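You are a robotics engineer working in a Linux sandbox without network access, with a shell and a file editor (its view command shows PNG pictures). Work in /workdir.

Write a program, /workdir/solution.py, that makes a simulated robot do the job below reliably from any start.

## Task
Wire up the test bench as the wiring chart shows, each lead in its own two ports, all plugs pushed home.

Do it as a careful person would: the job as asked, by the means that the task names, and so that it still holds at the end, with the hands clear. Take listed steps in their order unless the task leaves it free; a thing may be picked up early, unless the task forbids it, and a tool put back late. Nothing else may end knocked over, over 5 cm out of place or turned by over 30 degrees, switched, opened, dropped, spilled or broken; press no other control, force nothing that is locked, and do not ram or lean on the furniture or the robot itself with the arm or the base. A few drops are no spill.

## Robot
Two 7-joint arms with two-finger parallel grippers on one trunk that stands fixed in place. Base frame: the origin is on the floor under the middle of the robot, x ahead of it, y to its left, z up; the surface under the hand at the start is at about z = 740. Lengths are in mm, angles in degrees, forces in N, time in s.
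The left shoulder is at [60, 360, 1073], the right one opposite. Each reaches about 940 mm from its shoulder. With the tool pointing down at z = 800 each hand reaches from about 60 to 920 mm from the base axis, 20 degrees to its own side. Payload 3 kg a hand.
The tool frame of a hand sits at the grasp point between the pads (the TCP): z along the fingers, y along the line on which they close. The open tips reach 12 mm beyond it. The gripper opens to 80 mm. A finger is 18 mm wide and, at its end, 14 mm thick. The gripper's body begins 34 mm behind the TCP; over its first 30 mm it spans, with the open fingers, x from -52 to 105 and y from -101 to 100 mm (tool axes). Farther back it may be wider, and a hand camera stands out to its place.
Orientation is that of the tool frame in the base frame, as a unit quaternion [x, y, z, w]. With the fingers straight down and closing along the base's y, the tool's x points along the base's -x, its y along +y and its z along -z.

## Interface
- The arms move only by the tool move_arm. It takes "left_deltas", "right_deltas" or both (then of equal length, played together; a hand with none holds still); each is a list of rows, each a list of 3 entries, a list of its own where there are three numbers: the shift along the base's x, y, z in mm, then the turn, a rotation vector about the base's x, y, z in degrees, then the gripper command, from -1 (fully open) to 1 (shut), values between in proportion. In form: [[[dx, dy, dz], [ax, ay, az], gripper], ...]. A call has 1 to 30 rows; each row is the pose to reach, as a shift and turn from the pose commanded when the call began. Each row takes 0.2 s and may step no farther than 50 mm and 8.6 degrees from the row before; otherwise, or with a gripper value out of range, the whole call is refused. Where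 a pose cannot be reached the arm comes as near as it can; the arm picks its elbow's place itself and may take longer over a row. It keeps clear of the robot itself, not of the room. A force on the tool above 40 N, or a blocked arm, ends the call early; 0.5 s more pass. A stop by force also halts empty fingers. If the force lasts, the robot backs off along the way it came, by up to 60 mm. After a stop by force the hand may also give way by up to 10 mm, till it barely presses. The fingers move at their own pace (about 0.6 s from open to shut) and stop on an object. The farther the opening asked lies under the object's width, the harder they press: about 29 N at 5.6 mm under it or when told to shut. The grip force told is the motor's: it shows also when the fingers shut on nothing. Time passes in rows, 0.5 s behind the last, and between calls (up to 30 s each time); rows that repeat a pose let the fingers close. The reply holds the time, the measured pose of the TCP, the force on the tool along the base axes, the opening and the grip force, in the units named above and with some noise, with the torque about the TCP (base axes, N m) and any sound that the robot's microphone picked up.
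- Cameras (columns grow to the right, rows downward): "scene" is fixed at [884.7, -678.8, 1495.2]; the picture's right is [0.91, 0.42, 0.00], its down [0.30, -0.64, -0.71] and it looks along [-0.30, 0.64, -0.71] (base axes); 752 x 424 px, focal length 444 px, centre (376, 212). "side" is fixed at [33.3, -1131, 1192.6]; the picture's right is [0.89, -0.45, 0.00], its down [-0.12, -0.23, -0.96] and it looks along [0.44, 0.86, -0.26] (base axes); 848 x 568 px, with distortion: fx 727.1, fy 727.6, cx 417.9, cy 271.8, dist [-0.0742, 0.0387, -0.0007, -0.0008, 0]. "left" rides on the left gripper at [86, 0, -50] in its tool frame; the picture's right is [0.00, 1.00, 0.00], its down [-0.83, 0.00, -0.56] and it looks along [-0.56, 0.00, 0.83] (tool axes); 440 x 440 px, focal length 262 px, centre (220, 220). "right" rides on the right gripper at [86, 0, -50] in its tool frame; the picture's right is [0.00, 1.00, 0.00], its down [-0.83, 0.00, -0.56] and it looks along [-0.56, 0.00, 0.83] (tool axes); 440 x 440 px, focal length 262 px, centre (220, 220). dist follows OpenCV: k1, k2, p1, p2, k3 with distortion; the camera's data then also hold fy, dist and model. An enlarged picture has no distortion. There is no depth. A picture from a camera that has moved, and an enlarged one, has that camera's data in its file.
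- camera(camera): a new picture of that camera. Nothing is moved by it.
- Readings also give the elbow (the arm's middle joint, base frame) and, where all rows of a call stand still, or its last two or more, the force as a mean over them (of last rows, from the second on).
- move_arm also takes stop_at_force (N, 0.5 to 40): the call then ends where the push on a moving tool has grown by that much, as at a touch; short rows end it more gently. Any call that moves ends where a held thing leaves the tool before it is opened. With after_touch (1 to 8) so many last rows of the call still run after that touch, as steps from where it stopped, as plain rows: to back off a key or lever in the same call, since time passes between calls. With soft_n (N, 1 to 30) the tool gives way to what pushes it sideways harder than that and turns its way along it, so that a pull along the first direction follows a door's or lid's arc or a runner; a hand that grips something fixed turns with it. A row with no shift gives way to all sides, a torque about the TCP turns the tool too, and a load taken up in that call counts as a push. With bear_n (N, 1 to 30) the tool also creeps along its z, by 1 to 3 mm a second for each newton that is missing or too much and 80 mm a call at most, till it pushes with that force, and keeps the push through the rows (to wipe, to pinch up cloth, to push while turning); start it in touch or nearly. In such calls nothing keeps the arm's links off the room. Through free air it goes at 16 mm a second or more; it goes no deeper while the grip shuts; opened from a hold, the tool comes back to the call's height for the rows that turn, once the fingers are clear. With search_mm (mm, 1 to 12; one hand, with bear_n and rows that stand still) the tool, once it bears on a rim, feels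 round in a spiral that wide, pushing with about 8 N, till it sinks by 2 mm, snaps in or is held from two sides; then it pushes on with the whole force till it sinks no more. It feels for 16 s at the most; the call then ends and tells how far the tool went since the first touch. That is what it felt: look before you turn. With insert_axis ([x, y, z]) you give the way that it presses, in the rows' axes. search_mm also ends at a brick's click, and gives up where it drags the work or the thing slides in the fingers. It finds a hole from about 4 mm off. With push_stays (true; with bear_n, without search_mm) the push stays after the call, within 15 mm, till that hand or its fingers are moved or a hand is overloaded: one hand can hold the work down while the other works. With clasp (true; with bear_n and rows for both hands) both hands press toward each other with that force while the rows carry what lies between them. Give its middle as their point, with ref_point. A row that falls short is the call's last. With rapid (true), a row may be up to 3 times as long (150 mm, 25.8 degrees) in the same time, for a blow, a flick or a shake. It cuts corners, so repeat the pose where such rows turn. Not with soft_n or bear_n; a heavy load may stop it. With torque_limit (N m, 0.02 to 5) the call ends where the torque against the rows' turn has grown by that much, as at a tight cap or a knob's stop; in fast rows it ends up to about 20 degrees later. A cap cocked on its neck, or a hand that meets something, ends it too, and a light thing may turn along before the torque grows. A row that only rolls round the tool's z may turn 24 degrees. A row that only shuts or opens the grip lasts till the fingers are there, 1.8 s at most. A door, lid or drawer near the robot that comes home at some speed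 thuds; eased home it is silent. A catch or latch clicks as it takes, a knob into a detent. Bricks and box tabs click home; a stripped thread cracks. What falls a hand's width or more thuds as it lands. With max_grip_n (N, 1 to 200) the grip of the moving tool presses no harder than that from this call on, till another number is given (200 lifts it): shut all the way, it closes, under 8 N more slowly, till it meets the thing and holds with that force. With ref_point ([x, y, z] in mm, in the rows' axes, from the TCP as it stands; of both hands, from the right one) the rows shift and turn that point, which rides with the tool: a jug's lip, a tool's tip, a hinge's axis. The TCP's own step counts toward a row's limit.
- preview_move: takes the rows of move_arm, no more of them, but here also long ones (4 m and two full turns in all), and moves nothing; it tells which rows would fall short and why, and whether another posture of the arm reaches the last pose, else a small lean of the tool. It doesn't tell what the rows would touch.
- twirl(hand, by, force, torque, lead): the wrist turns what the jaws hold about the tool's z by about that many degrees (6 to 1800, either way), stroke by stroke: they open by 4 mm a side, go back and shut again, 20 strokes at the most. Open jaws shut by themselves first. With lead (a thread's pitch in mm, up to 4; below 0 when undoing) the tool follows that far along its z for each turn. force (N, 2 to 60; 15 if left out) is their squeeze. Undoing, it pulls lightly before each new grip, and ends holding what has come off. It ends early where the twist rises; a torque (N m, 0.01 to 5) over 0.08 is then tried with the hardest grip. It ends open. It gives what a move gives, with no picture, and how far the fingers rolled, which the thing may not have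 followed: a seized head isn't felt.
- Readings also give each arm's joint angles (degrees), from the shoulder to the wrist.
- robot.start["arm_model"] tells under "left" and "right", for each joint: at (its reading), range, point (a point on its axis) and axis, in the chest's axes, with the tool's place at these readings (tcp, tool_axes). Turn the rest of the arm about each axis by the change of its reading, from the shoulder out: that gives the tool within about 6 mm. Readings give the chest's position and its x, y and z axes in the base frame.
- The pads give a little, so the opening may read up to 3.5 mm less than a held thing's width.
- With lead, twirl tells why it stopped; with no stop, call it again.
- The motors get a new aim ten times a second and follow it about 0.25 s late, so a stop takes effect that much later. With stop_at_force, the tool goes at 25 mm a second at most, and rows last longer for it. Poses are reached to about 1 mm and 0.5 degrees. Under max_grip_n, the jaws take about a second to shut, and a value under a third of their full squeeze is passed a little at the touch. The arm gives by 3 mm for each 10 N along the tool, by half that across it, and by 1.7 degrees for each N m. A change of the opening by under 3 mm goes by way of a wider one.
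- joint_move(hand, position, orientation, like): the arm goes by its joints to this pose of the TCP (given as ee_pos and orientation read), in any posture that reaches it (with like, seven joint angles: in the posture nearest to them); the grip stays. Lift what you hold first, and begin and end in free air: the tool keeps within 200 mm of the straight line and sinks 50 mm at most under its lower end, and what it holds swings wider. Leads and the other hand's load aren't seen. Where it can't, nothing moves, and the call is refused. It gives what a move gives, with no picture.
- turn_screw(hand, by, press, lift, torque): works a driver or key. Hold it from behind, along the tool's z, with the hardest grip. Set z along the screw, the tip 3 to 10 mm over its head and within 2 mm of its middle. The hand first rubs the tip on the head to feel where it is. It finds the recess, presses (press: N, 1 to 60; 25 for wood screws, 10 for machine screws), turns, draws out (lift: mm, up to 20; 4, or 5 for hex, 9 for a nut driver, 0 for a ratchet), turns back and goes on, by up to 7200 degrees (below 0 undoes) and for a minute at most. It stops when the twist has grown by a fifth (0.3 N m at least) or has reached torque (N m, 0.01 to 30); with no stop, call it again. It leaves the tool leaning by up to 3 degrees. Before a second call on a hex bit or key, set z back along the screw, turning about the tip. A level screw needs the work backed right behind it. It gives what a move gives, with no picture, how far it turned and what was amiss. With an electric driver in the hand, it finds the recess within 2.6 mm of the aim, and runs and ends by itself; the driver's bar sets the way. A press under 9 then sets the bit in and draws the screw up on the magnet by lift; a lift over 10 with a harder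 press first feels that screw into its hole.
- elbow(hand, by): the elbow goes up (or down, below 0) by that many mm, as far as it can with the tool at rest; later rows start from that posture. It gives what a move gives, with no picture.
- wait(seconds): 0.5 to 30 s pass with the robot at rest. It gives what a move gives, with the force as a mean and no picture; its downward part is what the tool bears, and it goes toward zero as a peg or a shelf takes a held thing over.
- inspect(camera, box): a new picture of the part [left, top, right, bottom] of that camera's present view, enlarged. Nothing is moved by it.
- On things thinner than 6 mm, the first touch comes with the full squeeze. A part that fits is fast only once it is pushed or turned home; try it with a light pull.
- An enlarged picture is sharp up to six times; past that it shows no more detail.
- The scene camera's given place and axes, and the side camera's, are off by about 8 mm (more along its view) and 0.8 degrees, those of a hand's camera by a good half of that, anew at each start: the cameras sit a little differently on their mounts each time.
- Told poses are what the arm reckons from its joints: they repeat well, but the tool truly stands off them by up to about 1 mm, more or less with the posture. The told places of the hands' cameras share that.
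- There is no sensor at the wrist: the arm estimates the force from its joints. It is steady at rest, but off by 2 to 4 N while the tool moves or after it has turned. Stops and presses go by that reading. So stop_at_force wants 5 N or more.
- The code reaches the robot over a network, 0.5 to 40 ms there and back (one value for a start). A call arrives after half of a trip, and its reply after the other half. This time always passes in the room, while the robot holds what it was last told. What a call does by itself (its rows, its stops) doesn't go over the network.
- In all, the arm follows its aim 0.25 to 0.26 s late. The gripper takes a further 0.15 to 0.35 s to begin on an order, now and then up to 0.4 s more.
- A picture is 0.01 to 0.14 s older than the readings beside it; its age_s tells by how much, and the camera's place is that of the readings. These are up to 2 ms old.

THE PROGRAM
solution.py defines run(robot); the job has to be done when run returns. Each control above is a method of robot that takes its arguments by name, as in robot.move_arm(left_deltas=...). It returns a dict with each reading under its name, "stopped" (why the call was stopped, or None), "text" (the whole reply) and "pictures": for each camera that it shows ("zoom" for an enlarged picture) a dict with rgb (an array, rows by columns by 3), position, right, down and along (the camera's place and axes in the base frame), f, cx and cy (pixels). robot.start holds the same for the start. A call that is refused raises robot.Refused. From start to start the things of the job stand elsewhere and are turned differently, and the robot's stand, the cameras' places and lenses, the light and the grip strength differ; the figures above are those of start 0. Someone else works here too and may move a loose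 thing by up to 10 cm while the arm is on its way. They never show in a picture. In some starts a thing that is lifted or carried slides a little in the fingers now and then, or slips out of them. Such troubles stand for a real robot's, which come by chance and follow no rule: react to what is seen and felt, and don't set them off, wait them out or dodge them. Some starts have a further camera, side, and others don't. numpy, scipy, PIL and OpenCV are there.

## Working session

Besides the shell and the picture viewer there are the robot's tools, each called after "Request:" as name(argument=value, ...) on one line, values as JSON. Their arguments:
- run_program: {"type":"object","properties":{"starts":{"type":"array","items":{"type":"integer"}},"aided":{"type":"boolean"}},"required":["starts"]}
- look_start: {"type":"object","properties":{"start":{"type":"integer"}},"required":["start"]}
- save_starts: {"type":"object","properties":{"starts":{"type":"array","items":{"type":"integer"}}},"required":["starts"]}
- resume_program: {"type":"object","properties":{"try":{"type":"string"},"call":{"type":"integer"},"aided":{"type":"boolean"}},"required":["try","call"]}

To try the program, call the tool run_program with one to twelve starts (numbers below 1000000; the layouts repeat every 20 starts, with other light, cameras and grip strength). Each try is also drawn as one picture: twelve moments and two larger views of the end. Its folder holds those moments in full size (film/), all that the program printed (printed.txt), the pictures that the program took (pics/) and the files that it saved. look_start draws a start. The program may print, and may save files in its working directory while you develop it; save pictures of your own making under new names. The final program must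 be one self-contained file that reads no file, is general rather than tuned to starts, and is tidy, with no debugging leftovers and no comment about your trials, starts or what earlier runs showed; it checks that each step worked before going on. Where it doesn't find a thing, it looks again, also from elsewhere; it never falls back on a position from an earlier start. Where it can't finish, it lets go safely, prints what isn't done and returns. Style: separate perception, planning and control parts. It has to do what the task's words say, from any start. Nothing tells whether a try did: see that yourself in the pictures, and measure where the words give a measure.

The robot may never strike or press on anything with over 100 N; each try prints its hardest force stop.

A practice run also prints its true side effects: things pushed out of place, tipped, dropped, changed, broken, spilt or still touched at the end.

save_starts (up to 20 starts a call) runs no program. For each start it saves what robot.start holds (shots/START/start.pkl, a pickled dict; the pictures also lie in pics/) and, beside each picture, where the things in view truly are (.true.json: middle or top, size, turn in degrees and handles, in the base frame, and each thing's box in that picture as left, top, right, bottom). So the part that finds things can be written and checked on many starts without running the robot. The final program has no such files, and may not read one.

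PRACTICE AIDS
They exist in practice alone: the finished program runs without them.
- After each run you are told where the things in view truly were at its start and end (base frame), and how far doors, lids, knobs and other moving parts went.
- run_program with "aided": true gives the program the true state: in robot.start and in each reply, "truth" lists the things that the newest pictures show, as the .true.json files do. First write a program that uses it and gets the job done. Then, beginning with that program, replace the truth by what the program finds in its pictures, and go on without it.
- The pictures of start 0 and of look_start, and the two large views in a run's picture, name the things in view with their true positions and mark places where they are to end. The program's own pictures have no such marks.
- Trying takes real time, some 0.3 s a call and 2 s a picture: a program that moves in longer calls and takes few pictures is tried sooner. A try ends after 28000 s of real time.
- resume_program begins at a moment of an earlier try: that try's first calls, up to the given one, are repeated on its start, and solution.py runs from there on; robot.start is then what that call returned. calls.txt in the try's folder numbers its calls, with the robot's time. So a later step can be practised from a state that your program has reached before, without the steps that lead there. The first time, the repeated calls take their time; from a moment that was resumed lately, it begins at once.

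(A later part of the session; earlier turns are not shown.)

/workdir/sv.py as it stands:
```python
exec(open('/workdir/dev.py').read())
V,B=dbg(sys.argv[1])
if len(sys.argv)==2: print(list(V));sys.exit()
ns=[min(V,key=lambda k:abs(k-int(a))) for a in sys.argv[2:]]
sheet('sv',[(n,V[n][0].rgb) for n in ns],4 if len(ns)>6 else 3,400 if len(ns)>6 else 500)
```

```bash
cd /workdir && cat > lg.sh <<'E'
#!/bin/sh
grep -v "calibrate\|locate_device\|read_wiring\|heard: snap" runs/$1*/log.txt | sed -e 's/true \[.*//; s/ real[0-9]* cpu[0-9]*//; s/approached as far as the arm can//; s/ (1 is at the shoulder)//; s/  */ /g; s/\[ /[/g' | cut -c1-${2:-170}
E
chmod +x lg.sh; ./lg.sh 013_start13 | sed -n 1,200p | awk '{print}' | head -120
```

```text
[36 t50] search 8 yela80 yela77 whia82 whic80 grec55 grea49 oraa73 orac69
[41 t60] search 14 blaa69 blaa61 reda78 reda75 blua83 blua81 yela81 yela75 whia74 whic71 grec55 grea49 oraa73 orac69
[41 t60] STEP tester HI plain yellow/a [571.7 111.3] -11 s0.75 try 0 loose 14 / 14
[43 t64] close_look yellow/a [572.2 110.8] -9 s0.84 
[47 t69] close_on True banana plain tilt10 lead14.5 floor0.9 gap6 skew0 at [570.7 111.1] shut9.6
[51 t78] press_home tester HI True off [-0.5 0.5 -0.1] w9.6
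[56 t84] STEP tester LO plain blue/a [503.2 209.9] 15 s0.87 try 0 loose 13 / 13
[58 t86] close_look blue/a [505.2 210.4] 15 s0.92 
[62 t93] close_on True banana plain tilt0 lead13.5 floor0.2 gap6 skew-0 at [504.8 210.2] shut9.9
[66 t106] press_home tester LO True off [-0.4 0.1 -0.3] w9.9
[71 t111] STEP tester IN+ plain red/a [544. 251.7] -19 s0.76 try 0 loose 12 / 12
[73 t113] close_look red/a [545. 252.2] -19 s0.89 
[77 t120] close_on True banana plain tilt20 lead16.0 floor1.6 gap6 skew0 at [542.2 253.2] shut9.9
[81 t129] press_home tester IN+ True off [0.8 0.3 -0.1] w9.9
[86 t135] STEP phone C plain orange/c [552.6 -399.7] 32 s0.69 try 0 loose 11 / 11
[89 t141] close_look orange/c [553.6 -399.2] 32 s0.89 
[93 t147] close_on True usb-c plain tilt0 lead13.5 floor0.8 gap6 skew-0 at [551.5 -400.5] shut11.4
[97 t156] press_home phone C True off [-0.7 0.5 -0. ] w11.4
[102 t161] STEP charger 1 plain white/a [527.5 -146.7] 36 s0.75 try 0 loose 10 / 10
[104 t164] close_look white/a [528. -147.7] 36 s0.85 
[108 t171] close_on True usb-a plain tilt0 lead13.5 floor0.4 gap6 skew-0 at [527.6 -148. ] shut15.3
[112 t180] press_home charger 1 True off [-0.4 0.5 0.7] w15.3
[117 t185] STEP phone A plain white/c [559.9 -190.2] 41 s0.78 try 0 loose 9 / 9
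[119 t188] close_look white/c [560.4 -189.2] 43 s0.85 
[123 t194] close_on True usb-c plain tilt0 lead13.5 floor0.4 gap6 skew-0 at [558.6 -190.9] shut11.7
[127 t203] press_home phone A True off [-0.2 0.3 -0.6] w11.7
[132 t208] STEP charger 2 plain green/a [462.3 -227.9] 43 s0.56 try 0 loose 8 / 8
[134 t210] close_look green/a [461.3 -228.4] 45 s0.84 
[138 t217] close_on True usb-a plain tilt0 lead13.5 floor1.2 gap6 skew-0 at [460.9 -228.7] shut15.3
[142 t226] press_home charger 2 True off [-1.4 -0.1 0.7] w15.3
[147 t231] STEP charger 3 plain orange/a [523.1 -355.4] 36 s0.72 try 0 loose 7 / 7
[149 t234] close_look orange/a [524.6 -355.9] 32 s0.90 
[153 t240] close_on True usb-a plain tilt0 lead13.5 floor1.3 gap6 skew-0 at [524.2 -356.2] shut15.3
[157 t250] press_home charger 3 True off [-0.6 -0. 0.8] w15.3
[162 t255] STEP phone B plain green/c [487.4 -285.3] -41 s0.59 try 0 loose 6 / 6
[164 t257] close_look green/c [488.9 -286.3] -41 s0.81 
[168 t263] close_on True usb-c plain tilt0 lead13.5 floor1.7 gap3.5 skew0 at [487. -284.6] shut11.2
[172 t273] press_home phone B True off [-0.5 0.7 -0.8] w11.2
[177 t278] STEP tester IN- leaning black/a [470.9 281.6] 13 s0.66 try 0 loose 5 / 5
[182 t289] close_look black/a [471.9 282.1] 11 s0.79 
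[186 t295] close_on True banana leaning tilt40 lead18.5 floor1.1 gap6 skew-0 at [466.5 281. ] shut9.6
[190 t310] press_home tester IN- True off [1.2 1.6 0.5] w9.9
[195 t316] STEP supply + leaning red/a [567.8 301.6] -24 s0.73 try 0 loose 4 / 4
[197 t319] close_look red/a [568.3 302.1] -24 s0.83 
[201 t325] close_on True banana leaning tilt40 lead18.5 floor1.5 gap6 skew0 at [563.2 304.4] shut9.6
[205 t335] press_home supply + True off [0.6 -0.4 -0.4] w9.6
[210 t342] STEP supply - leaning black/a [479.6 347.5] 58 s0.56 try 0 loose 3 / 3
[212 t345] close_look black/a [479.1 348. ] 62 s0.82 
[216 t352] close_on True banana leaning tilt40 lead18.5 floor1.4 gap6 skew-16 at [476.5 343.1] shut9.9
[220 t362] press_home supply - True off [2.7 0.1 0. ] w9.9
[225 t369] STEP meter V leaning yellow/a [564.8 58.6] -8 s0.73 try 0 loose 2 / 2
[227 t372] close_look yellow/a [564.3 59.1] -8 s0.83 
[231 t377] close_on True banana leaning tilt45 lead19.0 floor0.5 gap6 skew0 at [558.3 60. ] shut9.9
[236 t406] press_home meter V True off [1.2 0.7 1. ] w9.9
[241 t417] unroll [-15.9, 32.5, 62.1, 128.5, -105.0, 51.2, -59.7]
[243 t419] STEP meter COM leaning blue/a [523.5 154.2] 26 s0.77 try 0 loose 1 / 1
[247 t428] close_look blue/a [522. 155.2] 26 s0.82 
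[253 t440] close_on False banana plain tilt0 lead13 floor4.9 gap6 skew0 at [522. 155.2] shut2.3
[255 t442] STEP meter COM leaning blue/a [513.3 171.2] 49 s0.75 try 1 loose 1 / 1
[257 t444] close_look blue/a [514.8 173.2] 51 s0.78 
[260 t451] close_on True banana plain tilt0 lead6 floor0.7 gap6 skew0 at [519.2 178.7] shut9.9
[266 t461] lay_down [503.6 113.8 849.2]
[268 t462] STEP meter COM leaning blue/a [498.3 133.3] 47 s0.77 try 2 loose 1 / 1
[270 t464] close_look blue/a [498.8 133.3] 47 s0.86 
[276 t474] close_on False banana plain tilt0 lead13 floor4.7 gap6 skew0 at [498.8 133.3] shut1.8
[278 t477] STEP meter COM leaning blue/a [534.3 111.3] 28 s0.82 try 3 loose 1 / 1
[282 t485] close_look blue/a [535.8 110.8] 28 s0.89 
[286 t490] close_on True banana leaning tilt45 lead19.0 floor0.1 gap6 skew-0 at [530.5 108. ] shut9.6
[291 t508] press_home meter COM True off [0.2 0.5 0.1] w9.6
[296 t519] unroll [-21.3, 29.2, 63.5, 132.6, -107.1, 48.1, -58.2]
[302 t528] measure [('supply -', -0.5), ('supply +', 0.0)]
[304 t531] measure [('tester IN-', -2.0), ('tester IN+', -0.5), ('tester LO', -0.0), ('tester HI', -1.5)]
[306 t535] measure [('meter COM', 0.0), ('meter V', 0.0)]
[309 t543] measure [('charger 1', -0.5), ('charger 2', 0.0), ('charger 3', 0.5)]
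[311 t546] measure [('phone A', None), ('phone B', 1.0), ('phone C', 1.0)]
[313 t549] STEP phone A plain white/c [608.4 -269.4] -2 s0.43 try 2 loose 1 / 1
[315 t552] close_look white/c [608.4 -269.4] -2 s0.43 
[322 t561] close_on False usb-c plain tilt20 lead19.0 floor-0.0 gap6 skew0 at [600.4 -269.1] shut0.0
[324 t564] STEP phone A plain white/c [608.4 -269.4] -2 s0.43 try 3 awk loose 1 / 1
[326 t566] close_look white/c [608.4 -269.4] -2 s0.43 
[332 t575] close_on False usb-c plain tilt20 lead21 floor1.6 gap6 skew0 at [598.4 -269. ] shut0.0
[334 t577] STEP phone A plain white/c [608.4 -269.4] -2 s0.43 try 4 awk loose 1 / 1
[336 t580] close_look white/c [608.4 -269.4] -2 s0.43 
[342 t589] close_on False usb-c plain tilt20 lead28 floor2.0 gap6 skew0 at [591.4 -268.8] shut0.0
[344 t591] STEP phone A plain white/c [608.4 -269.4] -2 s0.43 try 5 awk loose 1 / 1
[346 t594] close_look white/c [608.4 -269.4] -2 s0.43 
[352 t603] close_on False usb-c plain tilt20 lead28 floor1.5 gap3.5 skew0 at [591.4 -268.8] shut0.0
[354 t605] STEP phone A plain white/c [608.4 -269.4] -2 s0.43 try 6 awk loose 1 / 1
[356 t608] close_look white/c [608.4 -269.4] -2 s0.43 
[362 t616] close_on False usb-c plain tilt20 lead28 floor1.3 gap6 skew15 at [591.4 -268.8] shut0.0
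[364 t619] STEP phone A plain white/c [608.4 -269.4] -2 s0.43 try 7 awk loose 1 / 1
[366 t621] close_look white/c [608.4 -269.4] -2 s0.43 
[372 t630] close_on False usb-c plain tilt0 lead28 floor1.7 gap6 skew15 at [591.4 -268.8] shut0.0
[374 t632] STEP phone A plain white/c [608.4 -269.4] -2 s0.43 try 8 awk loose 1 / 1
[376 t634] close_look white/c [608.4 -269.4] -2 s0.43 
[382 t643] close_on False usb-c plain tilt20 lead28 floor0.8 gap3.5 skew15 at [591.4 -268.8] shut0.0
[384 t646] STEP phone A plain white/c [608.4 -269.4] -2 s0.43 try 9 awk loose 1 / 1
[386 t648] close_look white/c [608.4 -269.4] -2 s0.43 
[392 t657] close_on False usb-c plain tilt20 lead28 floor0.6 gap6 skew15 at [591.4 -268.8] shut0.0
[394 t660] STEP phone A plain white/c [608.4 -269.4] -2 s0.43 try 10 awk loose 1 / 1
[396 t662] close_look white/c [608.4 -269.4] -2 s0.43 
[402 t672] close_on False usb-c plain tilt20 lead28 floor1.2 gap6 skew0 at [591.4 -268.8] shut0.0
[404 t674] STEP phone A plain white/c [608.4 -269.4] -2 s0.43 try 11 awk loose 1 / 1
[406 t676] close_look white/c [608.4 -269.4] -2 s0.43 
[412 t685] close_on False usb-c plain tilt0 lead28 floor0.5 gap3.5 skew15 at [591.4 -268.8] shut0.0
[414 t687] STEP phone A plain white/c [608.4 -269.4] -2 s0.43 try 12 awk loose 1 / 1
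[416 t690] close_look white/c [608.4 -269.4] -2 s0.43 
[422 t698] close_on False cable plain tilt0 lead9.0 floor0.8 gap4.5 skew0 at [564.4 -265.9] shut0.0
[424 t700] STEP phone A plain white/c [608.4 -269.4] -2 s0.43 try 13 awk loose 1 / 1
[426 t702] close_look white/c [608.4 -269.4] -2 s0.43 
[432 t712] close_on False usb-c plain tilt20 lead21 floor1.1 gap6 skew0 at [598.4 -269. ] shut0.0
[436 t716] measure [('phone B', 1.0), ('phone C', 0.5)]
[438 t719] measure [('charger 1', -0.5), ('charger 2', 0.0), ('charger 3', 0.5)]
[441 t728] measure [('meter COM', 0.0), ('meter V', 0.0)]
[443 t730] measure [('tester IN-', -1.5), ('tester IN+', -1.0), ('tester LO', 0.0), ('tester HI', -1.5)]
[445 t733] measure [('supply -', -0.5), ('supply +', 0.0)]
[445 t733] RESULT filled 13 attempts 30 real1038
```

```bash
cd /workdir && ./lg.sh 013_start0 150 | grep -v "close_look" | head -130; python3 sv.py 013_start13 302 304 306 309 311 315
```

```text
[29 t37] ~ move_arm left hand out of reach, : row 5 (row 5: the arm is stretched; short by 5.0 mm and 0.0 degrees)
[39 t53] search 10 blua85 blua84 yela78 yela75 whia83 whic82 grec50 grea49 oraa72 orac65
[44 t64] search 14 blaa83 blaa81 reda86 reda86 blua82 blua80 yela79 yela78 whia77 whic75 grea70 grec50 oraa72 orac65
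[44 t64] STEP supply + leaning red/a [658.4 176. ] -4 s0.86 try 0 loose 14 / 14
[52 t77] close_on True banana leaning tilt40 lead18.5 floor0.5 gap6 skew0 at [651.4 175.7] shut9.7
[56 t87] press_home supply + True off [-1.8 -0.1 0. ] w10.1
[61 t94] STEP tester IN+ plain red/a [653.4 124.9] -19 s0.84 try 0 loose 13 / 13
[69 t108] close_on True banana plain tilt20 lead16.0 floor0.7 gap6 skew0 at [654.1 125.4] shut9.9
[73 t121] press_home tester IN+ True off [-0.3 -0.1 -0.5] w9.9
[78 t126] STEP tester LO plain blue/a [592.4 55.2] 23 s0.83 try 0 loose 12 / 12
[84 t135] close_on True banana plain tilt10 lead14.5 floor1.7 gap6 skew-0 at [591.5 54.2] shut9.9
[88 t149] press_home tester LO True off [0.5 -0.3 -0.2] w9.7
[93 t154] STEP tester HI plain yellow/a [620.3 -59.7] 26 s0.79 try 0 loose 10 / 11
[99 t162] close_on True banana plain tilt10 lead14.5 floor0.8 gap6 skew-0 at [619. -60.8] shut9.7
[103 t172] press_home tester HI True off [-0.9 -0.1 -0.1] w9.7
[108 t178] STEP charger 1 plain white/a [645.3 -171.1] 0 s0.75 try 0 loose 10 / 10
[115 t192] close_on True usb-a plain tilt0 lead13.5 floor0.5 gap6 skew0 at [644.3 -171. ] shut15.2
[119 t201] press_home charger 1 True off [-0.3 0.4 0.8] w15.2
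[124 t206] STEP phone A plain white/c [665.2 -226.5] 4 s0.80 try 0 loose 9 / 9
[130 t215] close_on True usb-c plain tilt0 lead13.5 floor1.2 gap6 skew-0 at [662.2 -227.2] shut11.2
[134 t224] press_home phone A True off [-0. 0.7 -0.7] w11.2
[139 t229] STEP charger 2 plain green/a [604.2 -294.5] -34 s0.44 try 0 loose 8 / 8
[144 t237] close_on True cable plain tilt0 lead9.0 floor0.4 gap7 skew0 at [523.1 -268.1] shut2.1
[150 t246] lay_down [553.6 -262.5 849.9]
[152 t248] STEP phone C plain orange/c [570.2 -437. ] -11 s0.72 try 0 loose 7 / 8
[158 t257] close_on True usb-c plain tilt0 lead13.5 floor1.2 gap6 skew0 at [569.3 -437.9] shut11.2
[162 t273] press_home phone C True off [-1.4 1.4 0.8] w11.2
[167 t278] STEP tester IN- leaning black/a [660.3 302.4] 25 s0.45 try 0 loose 6 / 7
[172 t288] STEP tester IN- leaning black/a [653.4 299.2] 17 s0.78 try 1 loose 6 / 7
[177 t296] close_on True banana plain tilt0 lead21 floor5.3 gap6 skew0 at [646.3 296.3] shut9.5
[183 t305] lay_down [631.2 239.4 849.6]
[185 t307] STEP tester IN- leaning black/a [638.4 240.3] 0 s0.75 try 2 loose 6 / 7
[193 t319] close_on True banana leaning tilt40 lead18.5 floor1.5 gap6 skew-0 at [631.9 239.8] shut9.9
[197 t332] press_home tester IN- True off [-1.2 -0.3 0.5] w9.9
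[202 t338] STEP supply - leaning black/a [634.4 346.9] 26 s0.82 try 0 loose 5 / 6
[208 t346] close_on True banana leaning tilt40 lead18.5 floor1.4 gap6 skew-0 at [631.5 345. ] shut9.5
[212 t356] press_home supply - True off [-2.2 -1.2 -0.2] w9.3
[217 t363] STEP charger 3 plain orange/a [583.1 -387.3] -2 s0.66 try 0 loose 4 / 5
[226 t381] close_on True usb-a plain tilt0 lead13.5 floor0.7 gap6 skew-0 at [582.1 -387.8] shut15.2
[230 t391] press_home charger 3 True off [-1.7 0.1 0.4] w15.2
[235 t397] STEP phone B plain green/c [602.2 -291.9] -36 s0.52 try 0 loose 3 / 4
[241 t405] close_on True usb-a plain tilt0 lead13.5 floor5.3 gap6 skew0 at [615.2 -298.2] shut14.8
[243 t409] ~ move_arm heard: pop
[245 t414] press_home charger 2 True off [-2.9 0. 0.9] w14.8
[250 t420] STEP phone B plain green/c [560.2 -202.5] -4 s0.00 try 1 loose 2 / 3
[255 t428] close_on True cable plain tilt0 lead9.0 floor0.4 gap7 skew0 at [536.8 -200.3] shut2.5
[256 t429] ~ move_arm heard: pop
[258 t434] ~ move_arm stopped in row 6 (right hand): the force on the tool changed by as much as was asked; the commanded pose now lies on the row's l
[261 t438] lay_down [611.5 -280. 849. ]
[263 t439] STEP phone B plain green/c [671.2 -208.7] 26 s0.60 try 2 loose 3 / 3
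[268 t449] close_on True cable plain tilt0 lead9.0 floor0.3 gap7 skew0 at [620.3 -268.7] shut1.9
[274 t458] lay_down [561.8 -316.6 850.3]
[276 t460] STEP phone B plain green/c [627.2 -215.9] 60 s0.55 try 3 loose 3 / 3
[280 t468] ~ move_arm stopped in row 6 (right hand): the force on the tool changed by as much as was asked; the commanded pose now lies on the row's l
[284 t472] close_on False usb-c plain tilt0 lead13 floor7.3 gap3.5 skew-15 at [615.2 -250.2] shut1.9
[286 t474] STEP phone B plain green/c [620.2 -238.5] 49 s0.61 try 4 loose 3 / 3
[294 t484] close_on False usb-c plain tilt0 lead13.5 floor6.1 gap6 skew-0 at [619.4 -241.2] shut1.9
[296 t487] STEP meter V leaning yellow/a [633.2 -106.7] -26 s0.74 try 0 loose 3 / 3
[305 t505] close_on True banana leaning tilt45 lead19.0 floor0.7 gap6 skew0 at [628.3 -105.6] shut9.5
[310 t521] press_home meter V True off [-1.2 0.1 0.4] w9.5
[315 t532] unroll [40.9, 31.1, -2.9, 106.7, -80.4, 25.4, -70.4]
[317 t534] STEP meter COM leaning blue/a [612.3 7.8] 0 s0.73 try 0 loose 2 / 2
[323 t542] close_on True banana leaning tilt45 lead26.0 floor0.4 gap6 skew-8 at [605.8 7.4] shut9.7
[328 t557] ~ move_arm the left went: [-0.2, 0.0, -8.7] | (left hand): sank; 
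[331 t562] press_home meter COM True off [-3.7 0.1 0.4] w9.7
[336 t574] unroll [44.4, 28.8, -9.9, 110.7, -83.1, 21.1, -67.4]
[338 t575] STEP phone B plain green/c [627.3 -219.2] 66 s0.65 try 5 awk loose 1 / 1
[345 t592] ~ move_arm stopped in row 4 (right hand): the force on the tool changed by as much as was asked; the commanded pose now lies on the row's l
[349 t596] close_on False usb-c plain tilt0 lead6 floor17.2 gap6 skew0 at [626.1 -233.9] shut9.7
[351 t599] STEP phone B plain green/c [623.2 -234.9] 49 s0.63 try 6 awk loose 1 / 1
[355 t605] ~ move_arm stopped in row 4 (right hand): the force on the tool changed by as much as was asked; the commanded pose now lies on the row's l
[359 t609] close_on False usb-c plain tilt0 lead13 floor17.4 gap3.5 skew-15 at [621.3 -238.8] shut9.7
[361 t611] STEP phone B plain green/c [622.2 -235.7] 49 s0.63 try 7 awk loose 1 / 1
[365 t618] ~ move_arm stopped in row 4 (right hand): the force on the tool changed by as much as was asked; the commanded pose now lies on the row's l
[369 t622] close_on False usb-c plain tilt0 lead6 floor17.5 gap3.5 skew0 at [626.6 -233.5] shut9.7
[371 t624] STEP phone B plain green/c [622.2 -235.6] 49 s0.62 try 8 awk loose 1 / 1
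[375 t632] ~ move_arm stopped in row 7 (right hand): the force on the tool changed by as much as was asked; the commanded pose now lies on the row's l
[379 t636] close_on False usb-c plain tilt0 lead13 floor10.4 gap6 skew0 at [621.8 -238.6] shut9.7
[381 t638] STEP phone B plain green/c [625.2 -234.6] 43 s0.67 try 9 awk loose 1 / 1
[385 t646] ~ move_arm stopped in row 7 (right hand): the force on the tool changed by as much as was asked; the commanded pose now lies on the row's l
[389 t650] close_on False usb-c plain tilt0 lead13 floor11.5 gap3.5 skew0 at [623.3 -238. ] shut9.7
[391 t652] STEP phone B plain green/c [624.2 -233.3] 47 s0.63 try 10 awk loose 1 / 1
[395 t660] ~ move_arm stopped in row 7 (right hand): the force on the tool changed by as much as was asked; the commanded pose now lies on the row's l
[399 t664] close_on False usb-c plain tilt0 lead13 floor7.2 gap3.5 skew-15 at [629.8 -212.6] shut9.7
[401 t667] STEP phone B plain green/c [630.2 -211.4] 70 s0.61 try 11 awk loose 1 / 1
[405 t674] ~ move_arm stopped in row 7 (right hand): the force on the tool changed by as much as was asked; the commanded pose now lies on the row's l
[409 t678] close_on False usb-c plain tilt0 lead13 floor7.1 gap3.5 skew-15 at [629.3 -213.7] shut9.7
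[411 t681] STEP phone B plain green/c [630.2 -211. ] 68 s0.67 try 12 awk loose 1 / 1
[419 t695] close_on False usb-c plain tilt20 lead13 floor5.1 gap3.5 skew-15 at [629.3 -214.3] shut7.6
[421 t698] STEP phone B plain green/c [625.2 -233.3] 43 s0.62 try 13 awk loose 1 / 1
[425 t706] ~ move_arm stopped in row 7 (right hand): the force on the tool changed by as much as was asked; the commanded pose now lies on the row's l
[429 t710] close_on False usb-c plain tilt0 lead21 floor7.1 gap6 skew-15 at [626.5 -221.6] shut7.6
[433 t714] measure [('phone A', None), ('phone C', 1.5)]
[437 t719] measure [('charger 1', 0.5), ('charger 2', None), ('charger 3', 1.5)]
[441 t731] ~ move_arm left hand out of reach, : row 19 (row 19: the arm is stretched; short by 29.0 mm and 1.0 degrees)
[442 t731] measure [('meter COM', 0.0), ('meter V', 0.0)]
[444 t733] measure [('tester IN-', 0.0), ('tester IN+', 0.0), ('tester LO', 0.5), ('tester HI', 1.5)]
[446 t738] measure [('supply -', -0.5), ('supply +', 1.0)]
[446 t738] STEP charger 2 plain green/a [632.2 -217. ] 70 s0.66 try 2 loose 1 / 3
[452 t753] ~ move_arm stopped in row 6 (right hand): the force on the tool changed by as much as was asked; the commanded pose now lies on the row's l
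[456 t757] close_on False usb-a plain tilt10 lead14.5 floor6.7 gap6 skew-8 at [632.1 -216.8] shut7.6
[458 t760] STEP charger 2 plain green/a [633.2 -217.7] 72 s0.67 try 3 awk loose 1 / 3
[466 t774] close_on False usb-a plain tilt20 lead6 floor2.1 gap3.5 skew-15 at [636.1 -210.7] shut7.8
[468 t777] STEP phone A plain white/c [559.9 -253.7] -118 s0.00 try 2 loose 1 / 3
[476 t790] close_on False cable plain tilt0 lead9.0 floor0.7 gap7 skew180 at [583.3 -227.3] shut0.0
[478 t792] STEP phone A plain white/c [560. -246.8] -119 s0.00 try 3 loose 1 / 3
[486 t805] close_on False cable plain tilt0 lead9.0 floor0.5 gap7 skew180 at [583.8 -227.8] shut0.0
[488 t808] STEP charger 2 plain green/a [636.2 -221.6] 70 s0.64 try 4 awk loose 1 / 3
[495 t820] close_on False usb-a plain tilt20 lead13 floor6.8 gap3.5 skew-15 at [637.2 -220.1] shut0.0
[497 t824] STEP phone A plain white/c [562.2 -252.8] -113 s0.00 try 4 loose 1 / 3
[504 t836] close_on False cable plain tilt0 lead9.0 floor2.8 gap4.5 skew180 at [584.7 -226.4] shut0.0
[506 t838] STEP charger 2 plain green/a [637.2 -219.8] 70 s0.64 try 5 awk loose 1 / 3
[514 t852] close_on False usb-a plain tilt20 lead6 floor2.8 gap6 skew-15 at [639.6 -213.2] shut7.8
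[516 t854] STEP phone A plain white/c [559.8 -253.5] -111 s0.00 try 5 loose 1 / 3
[524 t867] close_on False cable plain tilt0 lead9.0 floor1.2 gap7 skew180 at [599.3 -205.9] shut0.0
[526 t870] STEP charger 2 plain green/a [642.2 -219.2] 68 s0.68 try 6 awk loose 1 / 3
[530 t878] ~ move_arm stopped in row 7 (right hand): the force on the tool changed by as much as was asked; the commanded pose now lies on the row's l
[534 t882] close_on False usb-a plain tilt20 lead13 floor7.1 gap6 skew0 at [640.2 -218.7] shut0.0
[536 t886] STEP phone A plain white/c [563. -254.6] -119 s0.00 try 6 loose 1 / 3
[544 t899] close_on False cable plain tilt0 lead9.0 floor0.7 gap7 skew180 at [587.4 -220.8] shut0.0
[546 t902] STEP charger 2 plain green/a [643.2 -222. ] 66 s0.68 try 7 awk loose 1 / 3
[550 t910] ~ move_arm stopped in row 6 (right hand): the force on the tool changed by as much as was asked; the commanded pose now lies on the row's l
[554 t913] close_on False usb-a plain tilt20 lead6 floor7.2 gap6 skew-15 at [646.8 -215.8] shut0.0
[556 t916] STEP phone A plain white/c [561.2 -251.2] -108 s0.00 try 7 loose 1 / 3
[560 t925] ~ move_arm stopped in row 7 (right hand): the force on the tool changed by as much as was asked; the commanded pose now lies on the row's l
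[564 t929] close_on False cable plain tilt0 lead9.0 floor3.3 gap4.5 skew180 at [583.9 -223.3] shut0.0
[566 t932] STEP charger 2 plain green/a [643.2 -224.5] 60 s0.71 try 8 awk loose 1 / 3
[571 t941] close_on True cable plain tilt0 lead9.0 floor0.0 gap7 skew0 at [594.3 -304.1] shut2.5
[577 t953] lay_down [533.9 -332.1 850.3]
[578 t955] ~ move_arm heard: pop
```

View /workdir/v/sv.png

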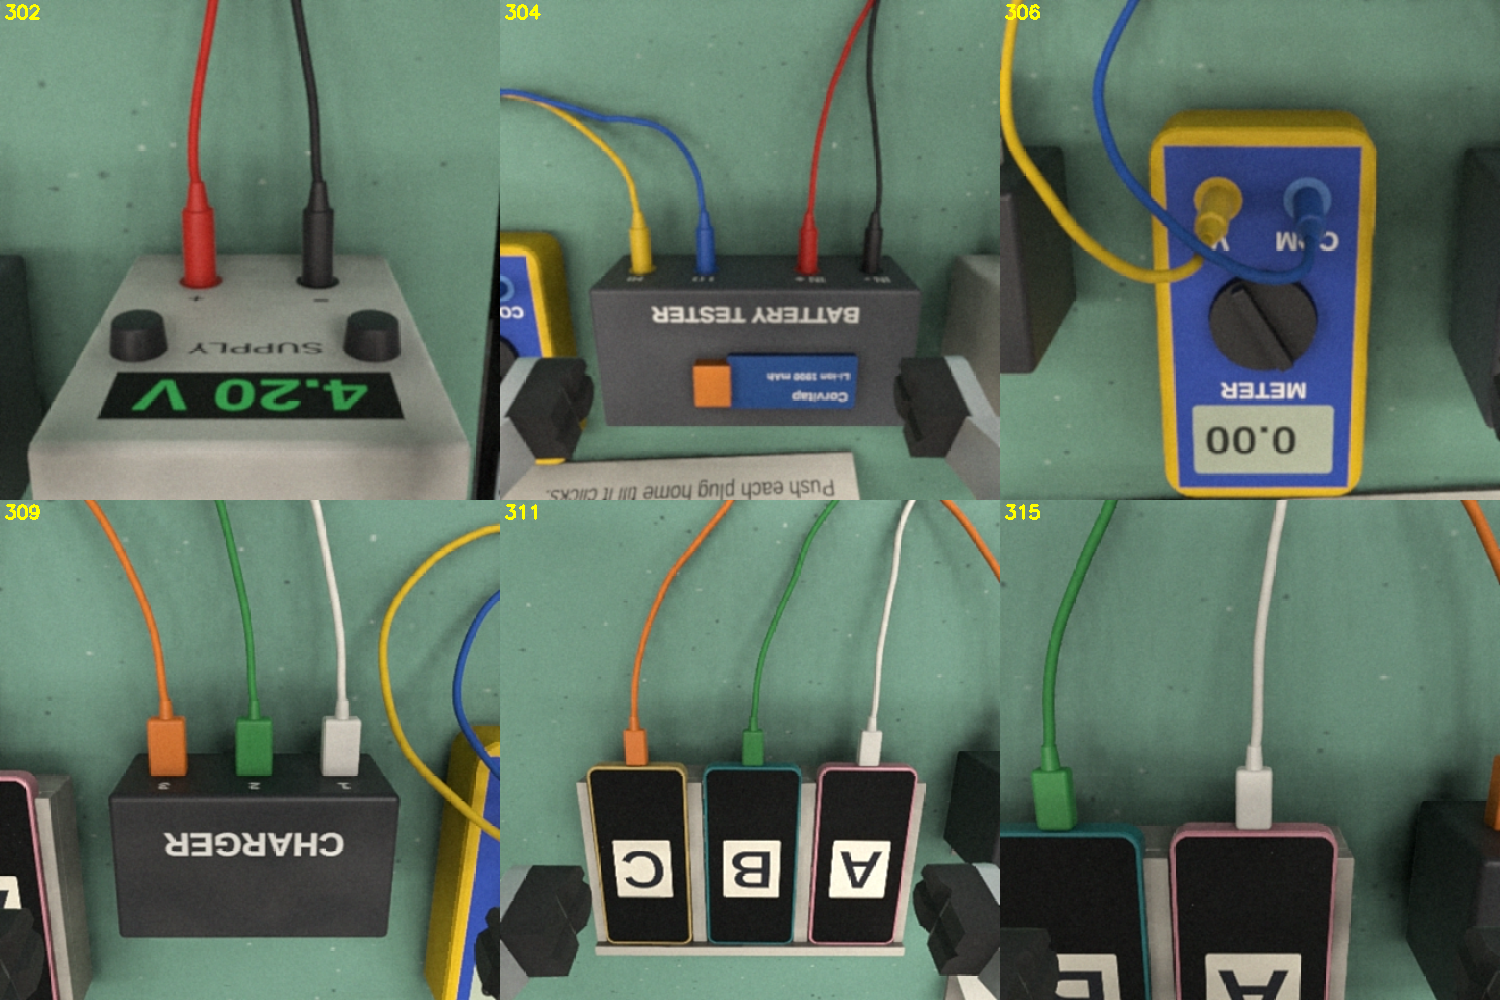

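```bash
cd /workdir && ls && wc -l parts/*.py debug.py && cat parts/a_base.py parts/b_calib.py
```

```text
__pycache__
ba0.py
build.sh
cal0.pkl
calF.pkl
data.py
debug.py
dev.py
ed.py
g1.py
g2.py
g3.py
g4.py
g5.py
g6.py
gauge.pkl
helpers.py
kin.py
lg.sh
mont.py
mounts.pkl
parts
parts_v1
pics
plane.pkl
rows.pkl
runs
shots
showlog.py
solution.py
start0
sv.py
t1.py
t10.py
t11.py
t12.py
t13.py
t14.py
t15.py
t16.py
t17.py
t2.py
t3.py
t4.py
t5.py
t6.py
t7.py
t8.py
t9.py
t_cal.py
truth.pkl
v
  103 parts/a_base.py
   81 parts/b_calib.py
  167 parts/c_bench.py
  277 parts/d_plugs.py
   47 parts/e_chart.py
  421 parts/f_plan.py
  145 parts/g_control.py
  298 parts/h_job.py
   70 debug.py
 1609 total
"""Wires the test bench as its chart shows.

Perception: each hand camera is calibrated on its own finger pads, then finds the devices, the
chart and the plugs. Planning: picks the next plug and a grasp that clears the bench. Control:
grasps, carries and presses each plug home, and checks every step.
Lengths are in mm, angles in degrees, all in the base frame unless named otherwise.
"""
import functools
import itertools
from dataclasses import dataclass, replace

import cv2
import numpy as np
from scipy import ndimage
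from scipy.optimize import least_squares, linear_sum_assignment
from scipy.sparse import csgraph
from scipy.spatial import cKDTree, distance_matrix
from scipy.spatial.transform import Rotation

# ----------------------------------------------------------------------------------------------
# Geometry
# ----------------------------------------------------------------------------------------------

TABLE = 740.0
UP = np.array([0.0, 0.0, 1.0])
CAMERA_AT = np.array([86.0, 0.0, -50.0])
CAMERA_AXES = np.array([[0.0, 1.0, 0.0], [-0.8269, 0.0, -0.5623], [-0.5623, 0.0, 0.8269]]).T


def vec(*values):
    return np.array(values, float)


def turn(axis, degrees):
    return Rotation.from_euler(axis, degrees, degrees=True).as_matrix()


def heading(yaw):
    return vec(np.cos(np.radians(yaw)), np.sin(np.radians(yaw)), 0.0)


def bearing(direction):
    return float(np.degrees(np.arctan2(direction[1], direction[0])))


def wrap(degrees):
    return (degrees + 180.0) % 360.0 - 180.0


def tool_axes(yaw=0.0, tilt=0.0, flipped=False):
    """Fingers down, leaning forward by tilt; flipped puts the camera on the far side."""
    down = np.diag([1.0, -1.0, -1.0] if flipped else [-1.0, 1.0, -1.0])
    return turn("z", yaw) @ turn("y", -tilt) @ down


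def corners(low, high):
    return np.array(list(itertools.product(*zip(low, high))), float)


@dataclass
class View:
    """A picture, its camera's pose, and the pose and opening of the hand that took it."""
    rgb: np.ndarray
    f: float
    centre: np.ndarray
    eye: np.ndarray
    axes: np.ndarray
    tcp: np.ndarray
    tool: np.ndarray
    width: float

    def project(self, points):
        local = (np.asarray(points, float) - self.eye) @ self.axes
        return self.centre + self.f * local[..., :2] / np.maximum(local[..., 2:], 1.0)

    def sample(self, points, image=None):
        """Values of the picture (or of an image of its size) at a grid of points; 0 outside."""
        image = self.rgb if image is None else image
        pixels = self.project(points).astype(np.float32)
        return cv2.remap(image, pixels, None, cv2.INTER_LINEAR)


def make_view(picture, width, mount=np.zeros(6), shift=np.zeros(3)):
    """Corrects the told camera pose by the mount's error (tool mm, camera degrees)."""
    told = np.array([picture["right"], picture["down"], picture["along"]], float).T
    tool = Rotation.from_matrix(told @ CAMERA_AXES.T).as_matrix()
    tcp = np.array(picture["position"], float) - tool @ CAMERA_AT - shift
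    axes = tool @ CAMERA_AXES @ Rotation.from_rotvec(mount[3:6], degrees=True).as_matrix()
    return View(np.ascontiguousarray(picture["rgb"]), picture["f"],
                vec(picture["cx"], picture["cy"]) - 0.5, tcp + tool @ (CAMERA_AT + mount[:3]),
                axes, tcp, tool, width)


def pick(image, pixels):
    """Bilinear values of a one-channel image at pixel positions of any shape."""
    return ndimage.map_coordinates(image, [pixels[..., 1], pixels[..., 0]], order=1, mode="nearest")


def correlate(image, kernels):
    """Each kernel's answer at each place where it lies wholly inside the image."""
    windows = np.lib.stride_tricks.sliding_window_view(image.astype(np.float32), kernels.shape[1:])
    return np.tensordot(kernels.astype(np.float32), windows, axes=((1, 2), (2, 3)))


# ----------------------------------------------------------------------------------------------
# Perception: a hand camera's place on its mount, from the outlines of the black finger pads
# ----------------------------------------------------------------------------------------------

# Each edge of a pad: its two ends (y counted from the pad's face) and its outward direction.
PAD_EDGES = np.array([
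    [[-8.42, 2.5, -5.63], [-8.42, 7.0, -5.75], [-0.6, 0.0, -0.8]],
    [[8.42, 2.5, 9.97], [8.42, 8.0, 10.09], [0.6, 0.0, 0.8]],
    [[8.77, 9.44, -3.27], [8.73, 9.43, 8.73], [0.0, 1.0, 0.0]],
    [[-6.47, 8.02, -5.92], [6.98, 8.05, -5.88], [0.0, 1.0, 0.0]]])
PAD_RANGE = 95.0


def pad_outline(width, count):
    """Points on the pads' edges, with each edge's direction and outward side (tool frame)."""
    points, along, outward = [], [], []
    for side, (first, last, out) in itertools.product((-1, 1), PAD_EDGES):
        mirror = vec(1, side, 1)
        points += list((np.linspace(first, last, count) + vec(0, width / 2, 0)) * mirror)
        along += [(last - first) * mirror] * count
        outward += [out * mirror] * count
    return np.array(points), np.array(along), np.array(outward)


def project_tool(picture, points, mount):
    axes = CAMERA_AXES @ Rotation.from_rotvec(mount[3:6], degrees=True).as_matrix()
    local = (points - CAMERA_AT - mount[:3]) @ axes
    return vec(picture["cx"], picture["cy"]) - 0.5 + picture["f"] * local[..., :2] / local[..., 2:]


def smooth_grey(picture):
    return cv2.GaussianBlur(picture["rgb"].astype(np.float32).mean(2), (0, 0), 0.8)


def rough_mount(shots):
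    """The camera shift, on a grid, that puts the pads' outline on dark-to-bright steps."""
    steps = np.arange(-22.5, 22.6, 1.5)
    shifts = np.array(list(itertools.product(steps, steps[6:-6], steps)))[:, None]
    score = -(shifts[:, 0] ** 2).sum(1) / 2500
    for picture, width in shots:
        points, _, outward = pad_outline(width, 3)
        level = np.log(smooth_grey(picture) + 10)
        inner, outer = (pick(level, project_tool(picture, points + gap * outward - shifts, np.zeros(6)))
                        for gap in (-1.4, 1.4))
        score += np.clip(outer - inner, -0.5, 0.5).mean(1) - 0.3 * inner.mean(1)
    return np.r_[shifts[score.argmax(), 0], 0, 0, 0]


def find_pad_edges(picture, width, mount, reach):
    """Outline points with the pixels where their edges truly lie, and the edges' normals."""
    points, along, outward = pad_outline(width, 10)
    pixels = project_tool(picture, points, mount)
    tangent = project_tool(picture, points + 0.01 * along, mount) - pixels
    normal = tangent[:, ::-1] * vec(-1, 1) / np.linalg.norm(tangent, axis=1)[:, None]
    normal *= np.sign(((project_tool(picture, points + outward, mount) - pixels) * normal).sum(1))[:, None]
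    span = reach * picture["f"] / PAD_RANGE + 1
    offsets = np.arange(-span, span, 0.1)
    profile = pick(smooth_grey(picture), pixels[:, None] + offsets[:, None] * normal[:, None])
    slope = ndimage.gaussian_filter1d(profile, 10, axis=1, order=1, mode="nearest")
    best = slope.argmax(1)
    seen = ((slope.max(1) > 0.24) & (best > 2) & (best < len(offsets) - 3)
            & (pixels > 3).all(1) & (pixels < picture["rgb"].shape[0] - 4).all(1))
    return points[seen], (pixels + offsets[best, None] * normal)[seen], normal[seen]


def fit_mount(shots):
    """The mount's error from (picture, opening) pairs, or None if the pads don't fit."""
    def misfit(state, edges):
        return np.concatenate([
            (((project_tool(picture, points, state) - pixels) * normal).sum(1) - state[6])
            * PAD_RANGE / picture["f"] for (picture, _), (points, pixels, normal) in zip(shots, edges)])

    state = np.r_[rough_mount(shots), 0.3]
    spread = vec(6, 4, 6, 0.3, 0.3, 0.3, 1)
    for reach in (2.0, 1.2, 0.8):
        edges = [find_pad_edges(picture, width, state, reach) for picture, width in shots]
        state = least_squares(lambda s: np.r_[misfit(s, edges) / 0.1, s / spread], state, loss="soft_l1").x
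    fitting = (np.abs(misfit(state, edges)) < 0.2).sum()
    return state[:6] if fitting > 48 * len(shots) else None
```

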